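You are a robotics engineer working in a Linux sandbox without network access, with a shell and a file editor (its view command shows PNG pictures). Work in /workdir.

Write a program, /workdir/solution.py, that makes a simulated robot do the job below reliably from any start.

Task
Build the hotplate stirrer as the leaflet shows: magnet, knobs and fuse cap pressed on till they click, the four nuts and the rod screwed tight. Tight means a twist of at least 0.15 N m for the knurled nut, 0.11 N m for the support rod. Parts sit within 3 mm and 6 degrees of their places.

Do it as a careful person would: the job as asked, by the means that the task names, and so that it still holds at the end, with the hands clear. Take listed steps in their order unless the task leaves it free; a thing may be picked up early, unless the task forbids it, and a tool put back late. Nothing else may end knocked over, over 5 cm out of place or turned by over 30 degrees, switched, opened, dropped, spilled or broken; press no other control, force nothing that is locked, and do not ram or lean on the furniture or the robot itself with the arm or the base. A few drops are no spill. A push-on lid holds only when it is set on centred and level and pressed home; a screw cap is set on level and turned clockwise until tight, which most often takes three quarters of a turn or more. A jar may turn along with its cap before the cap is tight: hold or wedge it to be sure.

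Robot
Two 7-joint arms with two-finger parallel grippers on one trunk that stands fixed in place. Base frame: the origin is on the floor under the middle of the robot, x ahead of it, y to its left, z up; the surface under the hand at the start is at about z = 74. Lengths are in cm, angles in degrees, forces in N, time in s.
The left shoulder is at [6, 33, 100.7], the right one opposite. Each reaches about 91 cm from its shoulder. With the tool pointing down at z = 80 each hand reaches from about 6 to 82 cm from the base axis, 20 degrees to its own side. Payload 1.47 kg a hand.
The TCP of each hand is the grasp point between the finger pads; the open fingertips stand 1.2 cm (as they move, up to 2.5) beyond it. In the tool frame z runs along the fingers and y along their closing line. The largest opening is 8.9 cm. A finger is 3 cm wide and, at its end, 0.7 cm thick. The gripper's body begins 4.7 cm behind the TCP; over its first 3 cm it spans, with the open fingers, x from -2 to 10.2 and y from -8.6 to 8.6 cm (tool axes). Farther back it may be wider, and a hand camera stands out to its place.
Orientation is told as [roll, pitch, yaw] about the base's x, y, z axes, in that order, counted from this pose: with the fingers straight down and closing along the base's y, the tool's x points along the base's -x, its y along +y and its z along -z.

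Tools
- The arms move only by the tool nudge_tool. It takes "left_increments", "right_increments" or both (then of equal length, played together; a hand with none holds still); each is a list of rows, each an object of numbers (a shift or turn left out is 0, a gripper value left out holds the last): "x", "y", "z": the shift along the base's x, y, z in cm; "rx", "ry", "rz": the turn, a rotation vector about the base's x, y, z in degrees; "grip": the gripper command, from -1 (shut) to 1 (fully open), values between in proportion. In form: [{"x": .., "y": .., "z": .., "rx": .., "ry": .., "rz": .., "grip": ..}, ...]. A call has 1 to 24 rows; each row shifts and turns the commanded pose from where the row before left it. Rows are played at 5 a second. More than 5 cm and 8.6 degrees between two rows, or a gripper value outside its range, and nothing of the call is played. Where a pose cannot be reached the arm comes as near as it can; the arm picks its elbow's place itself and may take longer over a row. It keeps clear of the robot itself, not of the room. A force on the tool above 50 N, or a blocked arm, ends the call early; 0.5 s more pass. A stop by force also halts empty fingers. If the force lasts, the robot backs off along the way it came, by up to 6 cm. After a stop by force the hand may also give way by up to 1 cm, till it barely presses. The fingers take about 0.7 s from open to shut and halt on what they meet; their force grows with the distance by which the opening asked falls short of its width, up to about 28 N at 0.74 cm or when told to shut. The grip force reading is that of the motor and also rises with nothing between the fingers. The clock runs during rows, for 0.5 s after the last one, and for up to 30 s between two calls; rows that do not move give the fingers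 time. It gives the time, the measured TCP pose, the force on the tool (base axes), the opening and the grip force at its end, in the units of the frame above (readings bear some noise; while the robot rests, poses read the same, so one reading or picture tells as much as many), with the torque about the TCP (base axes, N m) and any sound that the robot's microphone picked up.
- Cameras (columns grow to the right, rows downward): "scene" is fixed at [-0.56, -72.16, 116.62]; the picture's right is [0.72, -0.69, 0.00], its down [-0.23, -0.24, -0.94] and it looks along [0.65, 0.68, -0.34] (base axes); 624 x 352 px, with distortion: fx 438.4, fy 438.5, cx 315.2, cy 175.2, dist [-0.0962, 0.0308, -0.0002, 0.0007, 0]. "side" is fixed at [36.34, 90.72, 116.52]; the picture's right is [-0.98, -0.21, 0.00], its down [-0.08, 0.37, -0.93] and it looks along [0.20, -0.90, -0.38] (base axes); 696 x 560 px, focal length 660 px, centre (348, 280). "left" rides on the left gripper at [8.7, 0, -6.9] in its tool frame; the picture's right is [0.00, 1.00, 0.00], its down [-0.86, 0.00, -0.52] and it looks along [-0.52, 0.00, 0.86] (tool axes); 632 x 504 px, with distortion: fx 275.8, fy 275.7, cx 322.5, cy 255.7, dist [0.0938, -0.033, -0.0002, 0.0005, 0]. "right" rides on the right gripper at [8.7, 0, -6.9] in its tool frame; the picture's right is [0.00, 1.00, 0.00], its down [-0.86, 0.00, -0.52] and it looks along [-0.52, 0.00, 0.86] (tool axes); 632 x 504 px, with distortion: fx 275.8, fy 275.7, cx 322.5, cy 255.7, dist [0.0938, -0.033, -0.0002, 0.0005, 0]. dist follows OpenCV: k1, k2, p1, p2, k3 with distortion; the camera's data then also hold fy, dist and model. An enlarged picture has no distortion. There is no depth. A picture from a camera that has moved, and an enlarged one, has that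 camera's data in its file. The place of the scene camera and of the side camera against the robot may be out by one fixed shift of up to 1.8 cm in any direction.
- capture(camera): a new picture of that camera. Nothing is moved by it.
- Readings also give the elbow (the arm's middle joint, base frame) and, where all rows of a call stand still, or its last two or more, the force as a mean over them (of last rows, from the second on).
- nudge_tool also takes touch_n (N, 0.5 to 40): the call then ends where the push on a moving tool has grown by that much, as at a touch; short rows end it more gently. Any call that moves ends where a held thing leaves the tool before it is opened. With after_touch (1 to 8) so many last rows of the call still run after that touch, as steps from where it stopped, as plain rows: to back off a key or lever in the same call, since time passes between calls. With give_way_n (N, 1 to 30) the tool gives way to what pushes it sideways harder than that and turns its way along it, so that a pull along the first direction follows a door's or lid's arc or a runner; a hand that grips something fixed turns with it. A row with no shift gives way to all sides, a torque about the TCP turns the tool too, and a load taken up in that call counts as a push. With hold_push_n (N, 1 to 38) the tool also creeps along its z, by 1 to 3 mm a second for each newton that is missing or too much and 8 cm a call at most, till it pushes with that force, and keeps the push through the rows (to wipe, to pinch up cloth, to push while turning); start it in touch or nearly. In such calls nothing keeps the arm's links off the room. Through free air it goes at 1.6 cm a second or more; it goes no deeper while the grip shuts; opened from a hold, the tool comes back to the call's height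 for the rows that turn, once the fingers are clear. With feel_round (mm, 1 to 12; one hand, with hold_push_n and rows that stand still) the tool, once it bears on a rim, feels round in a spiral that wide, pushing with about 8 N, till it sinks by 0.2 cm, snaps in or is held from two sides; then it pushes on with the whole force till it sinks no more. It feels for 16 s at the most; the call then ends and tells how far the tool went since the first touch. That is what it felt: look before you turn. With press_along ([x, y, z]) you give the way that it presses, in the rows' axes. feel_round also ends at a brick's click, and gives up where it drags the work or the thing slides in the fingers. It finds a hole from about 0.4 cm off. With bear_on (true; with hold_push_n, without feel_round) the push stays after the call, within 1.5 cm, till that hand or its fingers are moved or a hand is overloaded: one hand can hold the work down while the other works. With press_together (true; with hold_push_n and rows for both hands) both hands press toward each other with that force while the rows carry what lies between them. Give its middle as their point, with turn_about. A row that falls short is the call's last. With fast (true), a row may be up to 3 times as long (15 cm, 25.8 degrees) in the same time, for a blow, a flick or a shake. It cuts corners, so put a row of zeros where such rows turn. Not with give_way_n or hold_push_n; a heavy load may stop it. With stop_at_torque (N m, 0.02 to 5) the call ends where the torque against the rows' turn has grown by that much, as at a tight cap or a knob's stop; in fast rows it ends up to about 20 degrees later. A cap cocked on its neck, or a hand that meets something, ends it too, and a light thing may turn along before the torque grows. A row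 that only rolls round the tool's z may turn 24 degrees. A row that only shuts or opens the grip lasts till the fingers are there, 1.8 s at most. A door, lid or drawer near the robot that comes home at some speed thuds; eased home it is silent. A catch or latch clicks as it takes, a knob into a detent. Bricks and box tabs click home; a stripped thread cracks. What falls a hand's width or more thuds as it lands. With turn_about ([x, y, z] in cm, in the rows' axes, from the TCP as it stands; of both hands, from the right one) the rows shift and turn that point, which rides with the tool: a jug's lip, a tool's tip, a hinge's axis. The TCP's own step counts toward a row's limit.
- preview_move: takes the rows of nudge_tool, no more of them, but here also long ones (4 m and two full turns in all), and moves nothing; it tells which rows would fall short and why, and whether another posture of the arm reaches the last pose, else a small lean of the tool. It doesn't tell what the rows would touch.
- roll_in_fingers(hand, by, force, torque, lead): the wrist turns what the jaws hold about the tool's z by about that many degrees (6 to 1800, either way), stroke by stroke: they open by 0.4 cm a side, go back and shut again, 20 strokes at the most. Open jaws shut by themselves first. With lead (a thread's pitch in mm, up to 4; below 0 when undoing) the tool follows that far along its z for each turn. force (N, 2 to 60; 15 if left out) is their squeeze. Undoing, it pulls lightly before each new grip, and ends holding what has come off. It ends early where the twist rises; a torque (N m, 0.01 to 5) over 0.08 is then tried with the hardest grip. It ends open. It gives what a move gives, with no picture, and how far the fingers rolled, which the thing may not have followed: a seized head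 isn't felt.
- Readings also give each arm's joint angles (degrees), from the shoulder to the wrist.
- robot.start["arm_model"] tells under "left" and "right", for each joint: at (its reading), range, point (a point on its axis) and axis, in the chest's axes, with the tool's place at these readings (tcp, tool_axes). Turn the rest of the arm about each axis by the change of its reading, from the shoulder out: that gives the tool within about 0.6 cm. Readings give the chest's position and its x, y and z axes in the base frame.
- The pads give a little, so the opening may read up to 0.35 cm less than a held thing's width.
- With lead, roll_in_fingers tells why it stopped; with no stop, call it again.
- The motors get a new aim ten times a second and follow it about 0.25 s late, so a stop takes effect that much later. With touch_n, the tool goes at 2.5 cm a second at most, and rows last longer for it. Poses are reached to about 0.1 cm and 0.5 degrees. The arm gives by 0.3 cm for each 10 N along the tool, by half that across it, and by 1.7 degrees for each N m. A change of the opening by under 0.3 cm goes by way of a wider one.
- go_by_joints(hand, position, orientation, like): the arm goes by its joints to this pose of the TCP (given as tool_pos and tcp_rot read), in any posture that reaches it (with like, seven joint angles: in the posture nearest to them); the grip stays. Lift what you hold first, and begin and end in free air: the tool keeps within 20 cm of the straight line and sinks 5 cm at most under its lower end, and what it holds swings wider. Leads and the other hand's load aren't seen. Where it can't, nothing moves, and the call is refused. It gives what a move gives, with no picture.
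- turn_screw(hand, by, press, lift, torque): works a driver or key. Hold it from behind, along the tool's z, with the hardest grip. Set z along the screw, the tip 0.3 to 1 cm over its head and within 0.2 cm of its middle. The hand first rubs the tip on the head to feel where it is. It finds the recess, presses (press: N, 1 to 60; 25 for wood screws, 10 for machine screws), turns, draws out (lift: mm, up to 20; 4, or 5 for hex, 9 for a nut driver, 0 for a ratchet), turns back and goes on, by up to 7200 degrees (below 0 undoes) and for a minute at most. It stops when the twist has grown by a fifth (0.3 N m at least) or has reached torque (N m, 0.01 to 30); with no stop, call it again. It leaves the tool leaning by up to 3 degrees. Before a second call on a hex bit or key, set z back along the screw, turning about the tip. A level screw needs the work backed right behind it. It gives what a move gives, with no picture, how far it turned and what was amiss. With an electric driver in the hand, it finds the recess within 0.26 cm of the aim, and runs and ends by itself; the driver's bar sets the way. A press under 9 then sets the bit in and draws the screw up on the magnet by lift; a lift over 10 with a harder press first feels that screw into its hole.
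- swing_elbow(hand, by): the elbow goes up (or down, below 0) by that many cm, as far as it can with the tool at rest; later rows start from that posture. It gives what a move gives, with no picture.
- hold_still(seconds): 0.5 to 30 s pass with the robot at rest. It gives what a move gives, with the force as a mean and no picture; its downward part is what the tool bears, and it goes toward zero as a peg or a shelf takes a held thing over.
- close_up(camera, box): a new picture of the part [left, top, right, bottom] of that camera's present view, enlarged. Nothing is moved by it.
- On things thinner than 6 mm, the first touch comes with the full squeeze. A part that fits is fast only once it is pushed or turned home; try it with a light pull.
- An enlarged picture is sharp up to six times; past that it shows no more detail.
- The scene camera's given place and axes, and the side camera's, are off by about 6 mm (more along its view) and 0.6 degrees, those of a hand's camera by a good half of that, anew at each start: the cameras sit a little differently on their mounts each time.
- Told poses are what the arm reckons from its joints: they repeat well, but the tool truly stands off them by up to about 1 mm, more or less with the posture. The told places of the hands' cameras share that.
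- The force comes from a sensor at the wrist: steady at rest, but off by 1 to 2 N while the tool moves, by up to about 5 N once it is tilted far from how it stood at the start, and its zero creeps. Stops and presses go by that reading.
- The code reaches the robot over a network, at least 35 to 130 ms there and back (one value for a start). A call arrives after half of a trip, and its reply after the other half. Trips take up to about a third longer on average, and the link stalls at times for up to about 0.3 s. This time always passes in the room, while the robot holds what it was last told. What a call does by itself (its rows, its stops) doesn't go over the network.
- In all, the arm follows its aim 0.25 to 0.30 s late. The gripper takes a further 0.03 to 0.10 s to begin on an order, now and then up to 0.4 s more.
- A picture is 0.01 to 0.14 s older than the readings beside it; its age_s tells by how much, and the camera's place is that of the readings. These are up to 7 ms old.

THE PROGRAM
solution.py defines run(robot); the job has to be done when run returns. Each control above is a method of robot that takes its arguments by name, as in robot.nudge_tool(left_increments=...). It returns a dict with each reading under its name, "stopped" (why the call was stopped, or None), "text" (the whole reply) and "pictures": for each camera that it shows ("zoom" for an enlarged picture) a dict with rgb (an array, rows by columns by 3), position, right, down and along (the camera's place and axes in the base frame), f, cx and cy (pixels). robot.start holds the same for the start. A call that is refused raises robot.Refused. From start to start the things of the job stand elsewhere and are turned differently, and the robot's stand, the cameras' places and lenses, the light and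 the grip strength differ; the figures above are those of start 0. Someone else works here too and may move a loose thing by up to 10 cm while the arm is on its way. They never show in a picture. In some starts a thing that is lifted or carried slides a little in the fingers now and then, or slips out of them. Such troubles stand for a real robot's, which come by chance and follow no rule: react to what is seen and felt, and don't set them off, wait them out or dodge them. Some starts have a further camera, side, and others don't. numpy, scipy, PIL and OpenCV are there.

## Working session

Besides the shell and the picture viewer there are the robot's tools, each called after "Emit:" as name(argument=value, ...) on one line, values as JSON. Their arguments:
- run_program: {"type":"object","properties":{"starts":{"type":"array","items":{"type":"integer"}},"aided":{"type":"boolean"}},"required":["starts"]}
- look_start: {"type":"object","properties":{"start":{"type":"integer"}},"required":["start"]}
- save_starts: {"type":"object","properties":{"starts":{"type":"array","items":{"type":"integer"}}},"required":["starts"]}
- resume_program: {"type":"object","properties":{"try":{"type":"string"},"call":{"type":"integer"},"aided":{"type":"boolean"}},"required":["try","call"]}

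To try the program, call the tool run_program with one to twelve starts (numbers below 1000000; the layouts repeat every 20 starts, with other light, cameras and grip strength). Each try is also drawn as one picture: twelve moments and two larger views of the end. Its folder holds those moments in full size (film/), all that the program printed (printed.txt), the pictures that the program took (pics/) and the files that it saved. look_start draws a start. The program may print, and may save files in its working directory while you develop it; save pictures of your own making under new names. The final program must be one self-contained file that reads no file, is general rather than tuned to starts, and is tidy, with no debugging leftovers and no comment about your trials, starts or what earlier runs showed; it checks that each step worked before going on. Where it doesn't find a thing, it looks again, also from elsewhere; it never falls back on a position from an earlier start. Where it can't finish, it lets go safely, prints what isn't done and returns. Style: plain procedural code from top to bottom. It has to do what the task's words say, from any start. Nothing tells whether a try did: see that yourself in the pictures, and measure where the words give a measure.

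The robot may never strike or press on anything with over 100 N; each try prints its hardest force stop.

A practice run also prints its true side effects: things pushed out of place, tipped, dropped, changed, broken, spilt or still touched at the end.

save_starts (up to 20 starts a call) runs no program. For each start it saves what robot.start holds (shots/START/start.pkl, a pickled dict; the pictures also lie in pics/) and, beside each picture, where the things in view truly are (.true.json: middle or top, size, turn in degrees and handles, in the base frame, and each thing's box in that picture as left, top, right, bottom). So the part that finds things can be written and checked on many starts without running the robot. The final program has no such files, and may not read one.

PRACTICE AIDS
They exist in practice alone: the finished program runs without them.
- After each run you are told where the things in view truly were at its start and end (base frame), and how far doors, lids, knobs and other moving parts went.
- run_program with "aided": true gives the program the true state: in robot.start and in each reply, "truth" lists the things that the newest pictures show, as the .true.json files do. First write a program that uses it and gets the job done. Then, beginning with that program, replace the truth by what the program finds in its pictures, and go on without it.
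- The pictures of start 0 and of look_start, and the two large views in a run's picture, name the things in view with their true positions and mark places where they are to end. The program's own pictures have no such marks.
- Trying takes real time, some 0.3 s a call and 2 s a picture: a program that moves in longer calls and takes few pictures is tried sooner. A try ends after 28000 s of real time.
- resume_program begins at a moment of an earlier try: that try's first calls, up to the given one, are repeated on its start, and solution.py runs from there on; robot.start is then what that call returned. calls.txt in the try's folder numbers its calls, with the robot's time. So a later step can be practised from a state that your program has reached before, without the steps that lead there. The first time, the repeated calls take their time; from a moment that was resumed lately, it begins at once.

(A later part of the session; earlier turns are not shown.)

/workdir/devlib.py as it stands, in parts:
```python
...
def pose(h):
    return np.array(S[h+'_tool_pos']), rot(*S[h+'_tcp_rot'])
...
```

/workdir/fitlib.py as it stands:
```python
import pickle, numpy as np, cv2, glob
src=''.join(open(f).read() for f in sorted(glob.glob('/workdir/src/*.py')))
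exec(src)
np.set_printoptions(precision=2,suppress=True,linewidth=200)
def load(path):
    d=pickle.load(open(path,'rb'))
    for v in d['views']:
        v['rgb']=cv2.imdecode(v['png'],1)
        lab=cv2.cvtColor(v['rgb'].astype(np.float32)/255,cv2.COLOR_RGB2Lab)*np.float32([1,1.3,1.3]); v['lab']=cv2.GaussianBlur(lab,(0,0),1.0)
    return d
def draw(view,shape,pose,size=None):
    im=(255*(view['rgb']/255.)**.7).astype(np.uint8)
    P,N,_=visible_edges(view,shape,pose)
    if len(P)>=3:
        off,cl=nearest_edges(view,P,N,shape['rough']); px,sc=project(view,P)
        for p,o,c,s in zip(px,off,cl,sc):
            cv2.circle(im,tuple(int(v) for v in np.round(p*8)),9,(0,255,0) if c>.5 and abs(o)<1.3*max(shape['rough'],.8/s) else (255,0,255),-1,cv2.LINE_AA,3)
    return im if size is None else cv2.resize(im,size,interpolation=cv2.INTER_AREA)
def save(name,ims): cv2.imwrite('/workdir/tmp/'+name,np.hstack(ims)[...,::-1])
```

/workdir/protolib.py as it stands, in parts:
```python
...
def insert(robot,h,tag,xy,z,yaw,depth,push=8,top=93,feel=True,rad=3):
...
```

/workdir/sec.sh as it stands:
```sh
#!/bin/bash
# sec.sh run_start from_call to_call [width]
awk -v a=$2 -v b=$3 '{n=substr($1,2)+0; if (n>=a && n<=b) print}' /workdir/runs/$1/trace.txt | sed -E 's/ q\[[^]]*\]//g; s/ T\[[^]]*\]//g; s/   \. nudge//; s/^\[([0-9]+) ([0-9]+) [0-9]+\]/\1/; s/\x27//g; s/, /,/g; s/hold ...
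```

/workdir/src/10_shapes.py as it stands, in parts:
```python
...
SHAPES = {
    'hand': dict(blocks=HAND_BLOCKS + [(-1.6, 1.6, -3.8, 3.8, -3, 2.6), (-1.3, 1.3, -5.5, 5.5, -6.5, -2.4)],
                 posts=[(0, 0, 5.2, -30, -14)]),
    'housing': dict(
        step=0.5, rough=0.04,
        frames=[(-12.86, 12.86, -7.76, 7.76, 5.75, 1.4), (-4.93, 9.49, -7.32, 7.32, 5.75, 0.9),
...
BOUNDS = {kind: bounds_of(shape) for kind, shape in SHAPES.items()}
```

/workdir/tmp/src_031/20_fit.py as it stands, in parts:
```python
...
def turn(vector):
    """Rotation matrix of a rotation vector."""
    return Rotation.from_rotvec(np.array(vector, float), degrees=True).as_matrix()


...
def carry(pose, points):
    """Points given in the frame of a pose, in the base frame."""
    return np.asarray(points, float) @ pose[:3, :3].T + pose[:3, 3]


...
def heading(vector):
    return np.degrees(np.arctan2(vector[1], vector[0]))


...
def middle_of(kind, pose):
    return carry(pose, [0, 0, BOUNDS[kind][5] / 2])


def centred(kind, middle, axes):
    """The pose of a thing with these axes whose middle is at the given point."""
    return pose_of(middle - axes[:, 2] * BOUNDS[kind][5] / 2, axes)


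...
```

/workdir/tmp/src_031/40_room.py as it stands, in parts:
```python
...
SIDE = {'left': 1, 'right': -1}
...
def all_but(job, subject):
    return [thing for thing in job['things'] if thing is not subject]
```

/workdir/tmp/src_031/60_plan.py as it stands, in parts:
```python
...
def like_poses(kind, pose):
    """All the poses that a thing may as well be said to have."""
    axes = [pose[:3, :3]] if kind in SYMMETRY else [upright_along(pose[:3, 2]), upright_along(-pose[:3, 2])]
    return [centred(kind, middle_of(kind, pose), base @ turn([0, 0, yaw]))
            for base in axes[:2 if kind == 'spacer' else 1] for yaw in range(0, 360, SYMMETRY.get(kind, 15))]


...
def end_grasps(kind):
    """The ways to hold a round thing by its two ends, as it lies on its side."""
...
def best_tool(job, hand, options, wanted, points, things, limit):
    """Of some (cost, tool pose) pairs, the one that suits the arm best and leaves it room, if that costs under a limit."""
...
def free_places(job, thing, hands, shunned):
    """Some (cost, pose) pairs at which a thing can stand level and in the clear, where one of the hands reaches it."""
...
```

```bash
cd /workdir && nb(){ grep -v "   \. " runs/031_start$1/trace.txt | awk -F'[][ ]' -v a=$2 -v b=$3 '$2>=a && $2<=b' | cut -c1-${4:-190}; }; echo 1035; nb 1035 373 425; nb 1035 455 510 | grep -v "let_go\|recover\|build_in ("; echo 1023; nb 1023 328 352;  echo 1034; nb 1034 480 505
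```

```text
1035
[375 619 1183] seen_home #50 spacer [58.13  6.76 81.01] yaw 88.5 tilt 0.7 support 0.97 moved [ 0.08 -0.    0.06] 
[375 619 1183] DONE spacer
[375 619 1183] build_in ('spacer', 7.109999999999999, -5.0, 5.95, 9.33, 4)
[379 624 1193] inspect #51 spacer [ 42.04 -10.19  74.8 ] yaw -123.3 tilt 85.9 support 0.82 moved [ 0.46 -0.34 -1.  ] 
[379 624 1193] plan None cpu 0.1
[379 624 1193] set_aside spacer
[379 624 1193] plan None cpu 0.3
[379 624 1194] plan None cpu 0.5
[379 624 1194] TROUBLE in build_in RuntimeError('the spacer cannot be taken where it is')
[379 624 1194] recover
[379 624 1194] let_go
[381 630 1199] build_in ('spacer', 7.109999999999999, -5.0, 5.95, 9.33, 4)
[385 633 1206] inspect #52 spacer [ 41.98 -10.24  74.9 ] yaw -95.3 tilt 88.9 support 0.84 moved [-0.05 -0.05  0.09] 
[385 633 1206] plan None cpu 0.1
[385 633 1206] set_aside spacer
[385 633 1207] plan None cpu 0.2
[385 633 1207] plan None cpu 0.6
[385 633 1207] TROUBLE in build_in RuntimeError('the spacer cannot be taken where it is')
[385 633 1207] recover
[385 633 1207] let_go
[387 639 1212] build_in ('spacer', 7.109999999999999, -5.0, 5.95, 9.33, 4)
[391 643 1221] inspect #53 spacer [ 42.03 -10.17  74.75] yaw 155.2 tilt 86.5 support 0.80 moved [ 0.04  0.07 -0.15] 
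[391 643 1221] plan None cpu 0.0
[391 643 1221] set_aside spacer
[391 643 1221] plan None cpu 0.2
[391 643 1222] plan None cpu 0.3
[391 643 1222] TROUBLE in build_in RuntimeError('the spacer cannot be taken where it is')
[391 643 1222] recover
[391 643 1222] let_go
[393 648 1226] build_in ('spacer', 7.109999999999999, -5.0, 5.95, 9.33, 4)
[393 648 1226] forget spacer
[399 659 1242] inspect #54 spacer [ 51.43 -39.72  75.64] yaw 0.0 tilt 0.0 support 0.95 moved [-0.02  0.28 -0.16] 
[399 659 1242] plan right cost 0.0 lean 0 drop 0.00 take [ 51.43 -39.73  78.14] w77 put [57.92 -3.24 83.49] w76 cpu 0.0
[399 659 1242] pick spacer
[407 670 1253] lift
[408 672 1255] put_in ('spacer', 7.109999999999999, -5.0, 5.95, 9.33, 4)
[410 675 1264] check_hold #55 spacer [58.   -3.17 85.49] yaw -45.9 tilt 0.2 support 0.92 moved [ 0.05 -0.    0.01] 
[411 675 1265] track_housing #56 housing [50.94  1.86 78.65] yaw -0.2 tilt 0.0 support 0.57 moved [0.06 0.   0.  ] 
[411 675 1265]    other [50.96  1.83 78.65] yaw 0.0 tilt 0.0 support 0.63
[417 686 1285] let_go
[420 689 1292] seen_home #57 spacer [58.11 -3.06 81.01] yaw -46.0 tilt 0.4 support 1.00 moved [0.07 0.11 0.06] 
[420 689 1292] DONE spacer
[420 689 1292] build_in ('spacer', -2.89, 5.0, 5.95, 9.33, 4)
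[424 694 1301] inspect #58 spacer [ 74.32 -21.65  75.58] yaw 0.0 tilt 0.0 support 0.96 moved [-0.42 -0.09 -0.22] 
[424 694 1301] plan right cost 0.7 lean 0 drop 0.00 take [ 74.31 -21.65  78.14] w36 put [48.07  6.87 83.49] w44 cpu 0.0
[424 694 1301] pick spacer
[458 759 1401] survey plates mat(60,30) parts mat(60,-26) tray(88,57) tray(87,-53) leaflet(82,-5) housing(51,2) top(68,22) heater(68,39) rod(54,17) nut(68,-22) nut(57,-34) nut(52,-22) nut(77
[462 766 1410] inspect #62 spacer [ 42.05 -10.1   74.78] yaw -129.6 tilt 86.9 support 0.79 moved [-0.04 -0.13 -1.02] 
[462 766 1410] plan None cpu 0.0
[462 766 1410] set_aside spacer
[462 766 1411] plan None cpu 0.2
[462 766 1411] plan None cpu 0.4
[462 766 1411] TROUBLE in build_in RuntimeError('the spacer cannot be taken where it is')
[468 774 1422] inspect #63 spacer [ 42.14 -10.09  74.73] yaw 65.4 tilt 92.5 support 0.74 moved [ 0.09  0.01 -0.06] 
[468 774 1422] plan None cpu 0.0
[468 774 1422] set_aside spacer
[468 774 1422] plan None cpu 0.2
[468 774 1423] plan None cpu 0.3
[468 774 1423] TROUBLE in build_in RuntimeError('the spacer cannot be taken where it is')
[474 782 1434] inspect #64 spacer [ 42.23 -10.15  74.6 ] yaw 42.4 tilt 78.5 support 0.71 moved [ 0.09 -0.06 -0.12] 
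[474 782 1434] plan None cpu 0.0
[474 782 1434] set_aside spacer
[474 782 1435] plan None cpu 0.2
[474 782 1435] plan None cpu 0.0
[474 782 1435] TROUBLE in build_in RuntimeError('the spacer cannot be taken where it is')
[476 787 1438] forget spacer
[491 815 1476] survey plates mat(60,30) parts mat(60,-26) tray(88,57) tray(87,-53) leaflet(82,-5) housing(51,2) top(68,22) heater(68,39) rod(54,17) nut(68,-22) nut(57,-34) nut(52,-22) nut(77
[495 820 1486] inspect #65 spacer [ 42.03 -10.17  75.01] yaw 2.3 tilt 93.9 support 0.68 moved [-0.15  0.02 -0.79] 
[495 820 1486] plan None cpu 0.1
[495 820 1486] set_aside spacer
[495 820 1486] plan None cpu 0.4
[495 820 1486] plan right cost 0.4 lean 90 drop 0.10 take [ 41.88 -10.18  77.19] w119 put [ 47.   -13.    77.69] w176 cpu 0.1
[495 820 1486] pick spacer
[501 831 1498] lift
[502 833 1501] set_down
1023
[329 619 1259] seen_home #44 spacer [48.39 18.61 80.84] yaw 83.0 tilt 0.2 support 0.89 moved [-0.03 -0.02 -0.11] 
[329 619 1259] DONE spacer
[329 619 1259] build_in ('spacer', 7.109999999999999, -5.0, 5.95, 9.33, 4)
[334 630 1274] inspect #45 spacer [ 32.45 -29.02  74.66] yaw 52.8 tilt 87.0 support 0.81 moved [ 0.2  -0.22 -1.14] 
[334 630 1274] plan None cpu 0.0
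[334 630 1274] set_aside spacer
[334 630 1275] plan None cpu 0.1
[334 630 1275] plan None cpu 0.1
[334 630 1275] TROUBLE in build_in RuntimeError('the spacer cannot be taken where it is')
[334 630 1275] recover
[334 630 1275] let_go
[336 634 1279] build_in ('spacer', 7.109999999999999, -5.0, 5.95, 9.33, 4)
[340 638 1287] inspect #46 spacer [ 32.46 -29.01  74.69] yaw 57.2 tilt 95.0 support 0.72 moved [0.02 0.01 0.03] 
[340 638 1287] plan None cpu 0.0
[340 638 1287] set_aside spacer
[340 638 1288] plan right cost 9.2 lean 45 drop 0.51 take [ 33.7  -28.94  77.38] w184 put [ 36.21 -20.27  77.58] w292 cpu 0.6
[340 638 1288] pick spacer
[348 656 1307] lift
[349 657 1309] set_down
1034
[482 863 1906] seen_home #65 nut [56.33  1.46 82.77] yaw -85.3 tilt 0.1 support 0.98 moved [ 0.01  0.03 -0.03] 
[482 863 1906] DONE nut
[482 863 1906] build_in ('nut', 7.109999999999999, -5.0, 8.3, 9.33, 4)
[486 868 1915] inspect #66 nut [ 44.34 -14.4   76.99] yaw 43.4 tilt 95.7 support 0.56 moved [-1.86  1.62  2.09] 
[486 868 1915] plan None cpu 0.0
[486 868 1915] set_aside nut
[486 868 1921] plan None cpu 5.2
[486 868 1921] plan None cpu 0.7
[486 868 1921] TROUBLE in build_in RuntimeError('the nut cannot be taken where it is')
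[486 868 1921] recover
[486 868 1921] let_go
[488 879 1930] build_in ('nut', 7.109999999999999, -5.0, 8.3, 9.33, 4)
[492 882 1938] inspect #67 nut [ 49.22 -15.4   64.07] yaw -157.9 tilt 87.5 support 0.60 moved [  4.88  -1.   -12.92] 
[492 882 1938] forget nut
[496 889 1948] inspect #68 nut [ 54.96 -25.06  75.14] yaw 0.0 tilt 0.0 support 0.96 moved [-0.14  0.02  0.24] 
[496 889 1948] plan right cost 0.0 lean 0 drop 0.00 take [ 54.97 -25.06  77.31] w36 put [56.49 -8.57 85.66] w36 cpu 0.0
[496 889 1948] pick nut
[503 900 1958] lift
[504 902 1960] put_in ('nut', 7.109999999999999, -5.0, 8.3, 9.33, 4)
```

```bash
cd /workdir && cat > tmp/t_lie.py <<'E'
import sys; sys.path.insert(0,'/workdir')
from fitlib import *
fs=sorted(glob.glob('runs/031_start1035/job_*_spacer.pkl')); print(fs)
job=pickle.load(open(fs[-1],'rb'))
print([(t['kind'],t['pose'][:3,3].round(1).tolist(),round(heading(t['pose'][:3,0]))) for t in job['things'] if 'seat' not in t])
ims=[]
for n in (51,52,53,62,63,64,65):
    d=load('runs/031_start1035/fits/%03d.pkl'%n)
    th=dict(kind='spacer',pose=d['pose']); job['things']=[t for t in job['things'] if t['kind']!='spacer' or 'seat' in t]+[th]
    kind='spacer'
    places=free_places(job,th,SIDE,[])
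    lying = [(cost, centred(kind, carry(pose, [0, 0, BOUNDS[kind][1]]), pose[:3, :3] @ turn([0, 90, 0]))) for cost, pose in places]
    pl = [(cost, pose) for cost, pose in lying if pose[0, 2] < -0.4 and pose[:3, 2] @ th['pose'][:3, 2] < 0.8]
    out=[]
    for g in end_grasps(kind)[:5]:
        b=[best_tool(job,h,[(0,s@g['pose']) for s in like_poses(kind,th['pose'])],175,g['coming'],all_but(job,th),12)[0] for h in ('right',)]
        out.append(round(b[0],1))
    print(n,middle_of(kind,d['pose']),d['pose'][:3,2],len(pl),out)
    if n in (51,65): ims+= [draw(v,SHAPES[kind],d['pose'],(400,320)) for v in d['views']]
save('a.png',ims)
E
python3 tmp/t_lie.py
```

```text
['runs/031_start1035/job_347_spacer.pkl', 'runs/031_start1035/job_375_spacer.pkl', 'runs/031_start1035/job_420_spacer.pkl', 'runs/031_start1035/job_440_spacer.pkl']
[('plates mat', [59.5, 30.3, 74.0], 0), ('parts mat', [59.7, -25.8, 74.0], 0), ('tray', [87.9, 56.7, 74.0], -1), ('tray', [87.4, -52.8, 74.0], 0), ('leaflet', [81.9, -5.2, 74.0], -4), ('housing', [51.0, 1.8, 74.0], 0), ('top', [68.3, 21.8, 76.1], 0), ('heater', [68.2, 38.7, 76.2], 0), ('rod', [54.1, 17.3, 75.2], 0), ('nut', [67.9, -21.9, 74.4], 0), ('nut', [56.8, -34.1, 74.4], 0), ('nut', [52.1, -21.7, 74.4], 0), ('nut', [76.8, -30.4, 74.4], 0)]
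51 [ 42.04 -10.19  74.8 ] [-0.99 -0.14  0.07] 18 [12, 12, 12, 12, 12]
52 [ 41.98 -10.24  74.9 ] [-0.99 -0.14  0.02] 18 [12, 12, 12, 12, 12]
53 [ 42.03 -10.17  74.75] [-0.99 -0.15  0.06] 18 [12, 12, 12, 12, 12]
62 [ 42.05 -10.1   74.78] [-0.99 -0.12  0.05] 18 [12, 12, 12, 12, 12]
63 [ 42.14 -10.09  74.73] [-0.99 -0.15 -0.04] 18 [12, 12, 12, 12, 12]
64 [ 42.23 -10.15  74.6 ] [0.95 0.23 0.2 ] 30 [12, 12, 12, 12, 12]
65 [ 42.03 -10.17  75.01] [-0.99 -0.08 -0.07] 12 [np.float64(0.2), np.float64(0.2), np.float64(0.2), np.float64(0.2), np.float64(0.2)]
```

View /workdir/tmp/a.png

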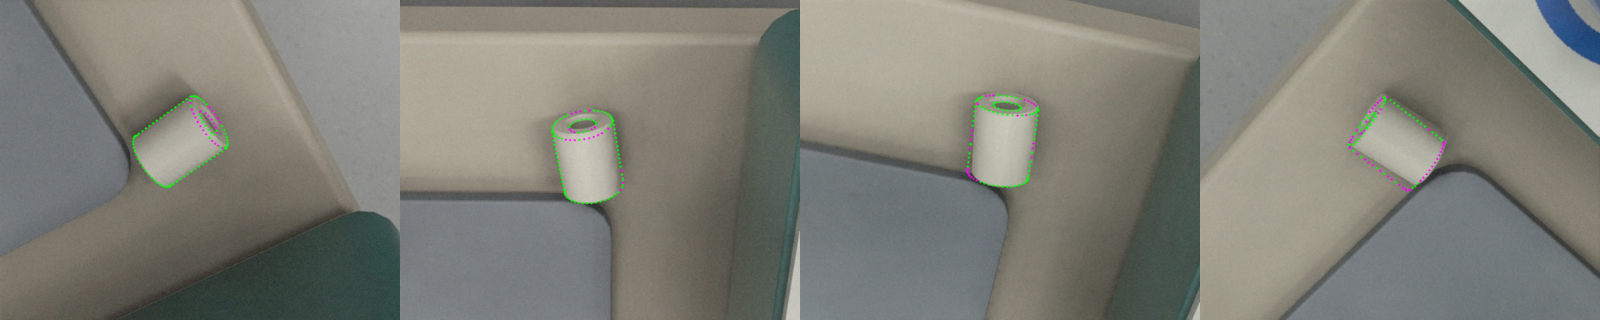

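```bash
cd /workdir && nb(){ grep -v "   \. " runs/031_start$1/trace.txt | awk -F'[][ ]' -v a=$2 -v b=$3 '$2>=a && $2<=b' | cut -c1-${4:-190}; }; echo 1026; nb 1026 176 235 | grep -v "other\|let_go"; ./sec.sh 031_start1026 188 201 200 | grep -v "^[0-9]* [a-z]"; echo 1031; nb 1031 160 200 | grep -v "other\|let_go"; ./sec.sh 031_start1031 166 174 200| grep -v "^[0-9]* [a-z]"
```

```text
1026
[180 366 737] inspect #22 panel [ 80.85 -27.46  74.95] yaw -150.7 tilt 3.3 support 0.96 moved [-0.19  0.05  0.55] 
[180 366 737] plan right cost 4.3 lean 15 drop 0.00 take [ 80.88 -27.53  77.49] w152 put [42.21  6.81 82.96] w47 cpu 0.1
[180 366 737] pick panel
[185 377 750] lift
[186 378 753] put_in ('panel', -8.9, 0, 5.8, 7.4, 5)
[190 387 770] check_hold #23 panel [42.24  6.91 83.21] yaw -1.7 tilt 1.2 support 0.93 moved [ 0.11  0.02 -0.04] 
[191 387 772] track_housing #24 housing [50.99  6.5  78.65] yaw -1.5 tilt 0.0 support 0.49 moved [ 0.02 -0.04  0.  ] 
[203 407 820] seen_home #25 panel [42.54  6.98 80.38] yaw -1.5 tilt 1.4 support 0.27 moved [-0.09 -0.02 -0.04] 
[207 412 833] inspect #26 panel [41.96  6.92 80.42] yaw -1.4 tilt 0.0 support 0.90 moved [-0.66 -0.08 -0.01] 
[207 412 833] TROUBLE in build_in RuntimeError('the panel is not in its seat')
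[207 412 833] recover
[209 417 839] build_in ('panel', -8.9, 0, 5.8, 7.4, 5)
[213 421 849] inspect #27 panel [41.96  6.92 80.43] yaw -1.4 tilt 0.0 support 0.92 moved [-0.01  0.    0.01] 
[213 421 849] plan left cost 0.5 lean 0 drop 0.00 take [41.85  6.93 82.81] w125 put [42.53  7.   82.81] w124 cpu 0.0
[213 421 849] pick panel
[223 443 873] lift
[224 445 876] put_in ('panel', -8.9, 0, 5.8, 7.4, 5)
[226 446 879] check_hold #28 panel [42.56  6.98 83.2 ] yaw -2.0 tilt 1.1 support 0.97 moved [-0.1  -0.1   0.01] 
[227 446 881] track_housing #29 housing [51.51  6.84 78.65] yaw -1.3 tilt 0.0 support 0.32 moved [-0.02  0.07  0.  ] 
188  2  r [42.26,6.68,90.69] [0.0,15.2,-2.2] F[-0.1,-0.9,-1.3] w4.20/26  
189  3  r [42.25,6.89,85.78] [0.0,14.7,-1.6] F[-0.2,-0.8,-1.1] w4.20/26  
191    other [51.52  6.77 78.65] yaw -1.5 tilt 0.0 support 0.83
192  1  r [42.63,7.02,85.86] [-0.5,15.8,-1.3] F[-0.3,-0.5,-1.4] w4.20/26  
193  1  r [42.69,6.93,85.73] [-0.5,15.8,-1.8] F[-0.3,-0.6,-1.0] w4.20/26  
194  1  r [42.67,7.09,85.82] [-1.0,16.1,-1.4] F[-0.5,-0.4,-1.0] w4.20/26  
195  2 {touch_n: 4} r [42.72,6.96,85.15] [-0.3,15.6,-1.7] F[-0.4,-0.4,-1.1] w4.20/26  
196  1  r [42.7,7.11,85.12] [-0.8,15.9,-1.3] F[-0.4,-0.7,-1.0] w4.20/26  
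197  1  r [42.74,6.92,85.05] [-0.3,15.6,-1.8] F[-0.2,-0.6,-1.0] w4.20/26  
198  1  r [42.66,7.01,85.12] [-0.8,15.9,-1.4] F[-0.4,-0.4,-1.4] w4.20/26  
199  20 {touch_n: 2.5} r [42.71,7.06,84.58] [-0.5,15.9,-1.3] F[-0.2,-0.4,-0.3] w4.20/26 STOP 7 (right hand): the force on the tool changed by as much as was asked; the  
200  5 {HP: 5,feel_round: 3} r [42.17,6.91,83.21] [-1.5,16.5,-0.9] F[-0.69,-1.16,3.14] w4.20/26 STOP 5 (right hand): it sank and bears again,or is held from two sides; the com [the right tool went sin
201  1  r [42.17,6.91,83.21] [-1.6,16.5,-0.9] F[-0.36,-0.54,-0.3] w4.92/0  
1031
[165 328 663] inspect #18 cap [72.93 41.82 74.98] yaw -0.0 tilt 0.0 support 0.94 moved [ 0.39  0.27 -0.32] 
[165 328 663] plan left cost 0.0 lean 0 drop 0.00 take [72.93 41.82 77.04] w32 put [55.7   1.88 84.54] w44 cpu 0.0
[165 328 663] pick cap
[174 340 677] TROUBLE in build_in RuntimeError('the fingers missed the cap')
[174 340 677] recover
[176 342 680] build_in ('cap', 11.31, -5, 7.5, 9.0, 16)
[180 346 689] inspect #19 cap [70.75 40.8  76.84] yaw -132.4 tilt 30.4 support 0.01 moved [-2.17 -1.01  1.84] 
[180 346 689] forget cap
[197 383 745] survey plates mat(50,35) parts mat(50,-21) tray(77,62) tray(77,-48) leaflet(73,12) housing(44,6) top(58,26) shield(41,43) heater(58,43) rod(44,23) panel(63,-26) magnet(76,-30) 
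166  3  l [72.97,41.87,80.55] [-0.1,0.2,39.3] F[0.1,0.4,-0.2] w3.33/0  
167  1  l [72.97,41.86,80.56] [-0.1,0.2,39.3] F[0.3,0.0,-0.3] w3.33/0  
168  1  l [72.85,41.76,80.54] [0.2,-0.2,39.3] F[0.2,0.2,-0.5] w3.33/0  
169  1  l [72.98,41.89,80.57] [-0.1,0.2,39.3] F[0.4,0.0,-0.7] w3.33/0  
170  11 {touch_n: 4} l [72.95,41.73,76.97] [0.2,-0.2,39.3] F[0.1,0.6,-0.6] w3.33/0  
171  1  l [72.97,41.86,77.09] [-0.1,0.2,39.3] F[0.4,0.1,-0.7] w3.33/0  
172  1  l [72.92,41.81,77.11] [-0.2,-0.3,39.3] F[-0.3,0.0,-0.5] w3.33/0  
173  1  l [72.91,41.77,76.96] [-0.2,-0.2,39.3] F[0.0,0.1,-0.5] w3.33/0  
174  1  l [72.92,41.77,76.97] [0.2,0.2,39.3] F[0.03,0.28,-0.45] w0.00/22  
174 TROUBLE in build_in RuntimeError(the fingers missed the cap)
```

```bash
cd /workdir && nb(){ grep -v "   \. " runs/031_start$1/trace.txt | awk -F'[][ ]' -v a=$2 -v b=$3 '$2>=a && $2<=b' | cut -c1-${4:-190}; }; nb 1028 520 580 | grep -v "other\|let_go\|recover"; ./sec.sh 031_start1028 543 544 200 | grep -v "^[0-9]* [a-z]";  nb 1028 700 730 | grep -v "other\|let_go\|recover"; nb 1028 826 865 | grep -v "other\|let_go\|recover"; ./sec.sh 031_start1028 836 839 200 | grep -v "^[0-9]* [a-z]"
```

```text
[520 944 1723] seen_home #72 heater [58.01  3.23 82.54] yaw 94.4 tilt 0.1 support 0.90 moved [ 0.03 -0.02 -0.16] 
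[520 944 1723] DONE heater
[520 944 1723] build_in ('nut', 7.109999999999999, 5.0, 8.3, 9.33, 4)
[526 957 1738] inspect #73 nut [ 47.42 -39.23  74.5 ] yaw 179.5 tilt 5.0 support 0.99 moved [ 0.18  0.01 -0.4 ] 
[526 957 1738] plan right cost 2.8 lean 0 drop 0.00 take [ 47.24 -39.37  77.15] w57 put [62.57  8.63 86.11] w52 cpu 0.1
[526 957 1738] pick nut
[530 965 1747] lift
[531 967 1749] put_in ('nut', 7.109999999999999, 5.0, 8.3, 9.33, 4)
[532 970 1755] TROUBLE in build_in RuntimeError('the nut has left the fingers')
[534 973 1758] build_in ('nut', 7.109999999999999, 5.0, 8.3, 9.33, 4)
[538 977 1766] inspect #74 nut [ 53.79 -10.02  73.76] yaw -55.0 tilt 81.3 support 0.68 moved [-1.83  3.43 -1.45] 
[538 977 1766] forget nut
[542 983 1776] inspect #75 nut [ 51.9  -22.63  75.09] yaw 179.8 tilt 0.0 support 0.95 moved [0.16 0.12 0.19] 
[542 983 1776] plan right cost 2.1 lean 0 drop 0.00 take [ 51.9  -22.62  77.31] w67 put [62.57  8.63 85.66] w127 cpu 0.1
[542 983 1776] pick nut
[544 988 1781] TROUBLE in build_in RuntimeError('the fingers met something at the nut')
[546 991 1783] build_in ('nut', 7.109999999999999, 5.0, 8.3, 9.33, 4)
[550 995 1791] inspect #76 nut [ 51.91 -22.63  75.09] yaw 0.1 tilt 0.0 support 0.95 moved [ 0.01 -0.   -0.01] 
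[550 995 1791] plan right cost 2.9 lean 0 drop 0.00 take [ 51.91 -22.62  77.31] w27 put [62.57  8.63 85.66] w127 cpu 0.1
[550 995 1791] pick nut
[553 1001 1797] TROUBLE in build_in RuntimeError('the fingers met something at the nut')
[555 1004 1800] build_in ('nut', 7.109999999999999, 5.0, 8.3, 9.33, 4)
[559 1008 1807] inspect #77 nut [ 51.91 -22.62  75.08] yaw 0.5 tilt 0.0 support 0.95 moved [-0.   -0.01 -0.02] 
[559 1008 1807] plan right cost 3.2 lean 0 drop 0.00 take [ 51.9  -22.61  77.31] w98 put [62.57  8.63 85.66] w127 cpu 0.1
[559 1008 1807] pick nut
[564 1017 1816] lift
[565 1018 1819] put_in ('nut', 7.109999999999999, 5.0, 8.3, 9.33, 4)
[568 1025 1831] check_hold #78 nut [62.61  8.7  85.  ] yaw -90.6 tilt 0.2 support 0.92 moved [ 0.07  0.05 -0.01] 
[569 1025 1832] track_housing #79 housing [56.13  3.2  78.65] yaw 4.3 tilt 0.0 support 0.77 moved [0.25 0.11 0.  ] 
[576 1035 1853] screw_down
[576 1035 1853] free_windings (123, 339) cpu 0.1
543  3  r [51.88,-22.64,80.77] [0.1,0.2,-54.3] F[0.6,0.2,0.1] w3.28/0  
544  10 {touch_n: 4} r [51.98,-22.63,79.13] [0.0,0.2,-54.2] F[0.1,0.2,0.9] w3.32/0 STOP 7 (right hand): the force on the tool changed by as much as was asked; the  
544 TROUBLE in build_in RuntimeError(the fingers met something at the nut)
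[706 1265 2479] lift
[707 1267 2482] put_in ('nut', -2.89, 5.0, 8.3, 9.33, 4)
[708 1268 2483] TROUBLE in build_in RuntimeError('the nut has left the fingers')
[710 1270 2486] build_in ('nut', -2.89, 5.0, 8.3, 9.33, 4)
[714 1274 2493] inspect #86 nut [ 71.37 -27.07  75.08] yaw 0.2 tilt 0.0 support 0.97 moved [ 0.53  0.15 -0.16] 
[714 1274 2493] plan right cost 0.7 lean 0 drop 0.00 take [ 71.38 -27.06  77.31] w74 put [52.86  7.89 85.66] w72 cpu 0.0
[714 1274 2493] pick nut
[720 1284 2506] lift
[721 1285 2510] put_in ('nut', -2.89, 5.0, 8.3, 9.33, 4)
[723 1290 2522] check_hold #87 nut [52.89  7.92 85.11] yaw -30.8 tilt 0.4 support 0.92 moved [0.03 0.04 0.  ] 
[724 1290 2524] track_housing #88 housing [56.1   3.16 78.65] yaw 4.1 tilt 0.0 support 0.81 moved [-0.02  0.04  0.  ] 
[730 1314 2623] screw_down
[730 1314 2623] free_windings (186, 339) cpu 0.1
[827 1480 3113] survey plates mat(65,30) parts mat(65,-26) tray(92,57) tray(92,-53) leaflet(89,10) housing(56,3) top(73,22) rod(59,18) nut(52,-25) calibrated {'left': np.float32(0.9719834), 
[831 1486 3123] inspect #90 nut [ 51.59 -25.2   75.15] yaw 136.4 tilt 38.8 support 0.82 moved [-0.3   0.16  0.25] 
[831 1486 3124] plan None cpu 0.1
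[831 1486 3124] set_aside nut
[831 1486 3124] plan right cost 3.4 lean 0 drop 0.00 take [ 51.23 -24.63  77.75] w92 put [ 53.   -29.1   77.56] w95 cpu 0.8
[831 1486 3124] pick nut
[839 1501 3140] TROUBLE in build_in RuntimeError('the fingers missed the nut')
[841 1503 3144] build_in ('nut', -2.89, -5.0, 8.3, 9.33, 4)
[846 1510 3154] inspect #91 nut [ 51.61 -24.89  75.73] yaw -146.4 tilt 92.5 support 0.96 moved [0.02 0.31 0.58] 
[846 1510 3154] plan None cpu 0.0
[846 1510 3154] set_aside nut
[846 1510 3155] plan right cost 7.3 lean 35 drop 1.03 take [ 50.38 -25.64  77.58] w113 put [ 54.54 -27.11  77.65] w159 cpu 1.0
[846 1510 3155] pick nut
[856 1530 3175] lift
[857 1531 3178] set_down
[863 1545 3201] build_in ('nut', -2.89, -5.0, 8.3, 9.33, 4)
836  1  r [51.27,-24.59,77.8] [-0.2,-38.9,-57.7] F[0.5,-0.2,0.5] w3.32/0  
837  1  r [51.22,-24.72,77.66] [-0.2,-38.9,-57.7] F[0.4,-0.2,0.5] w3.28/0  
838  1  r [51.26,-24.56,77.81] [0.2,-38.5,-58.1] F[0.2,-0.3,0.9] w3.32/0  
839  1  r [51.28,-24.54,77.82] [0.2,-38.5,-58.1] F[0.38,-0.14,0.79] w1.00/28  
839 TROUBLE in build_in RuntimeError(the fingers missed the nut)
```

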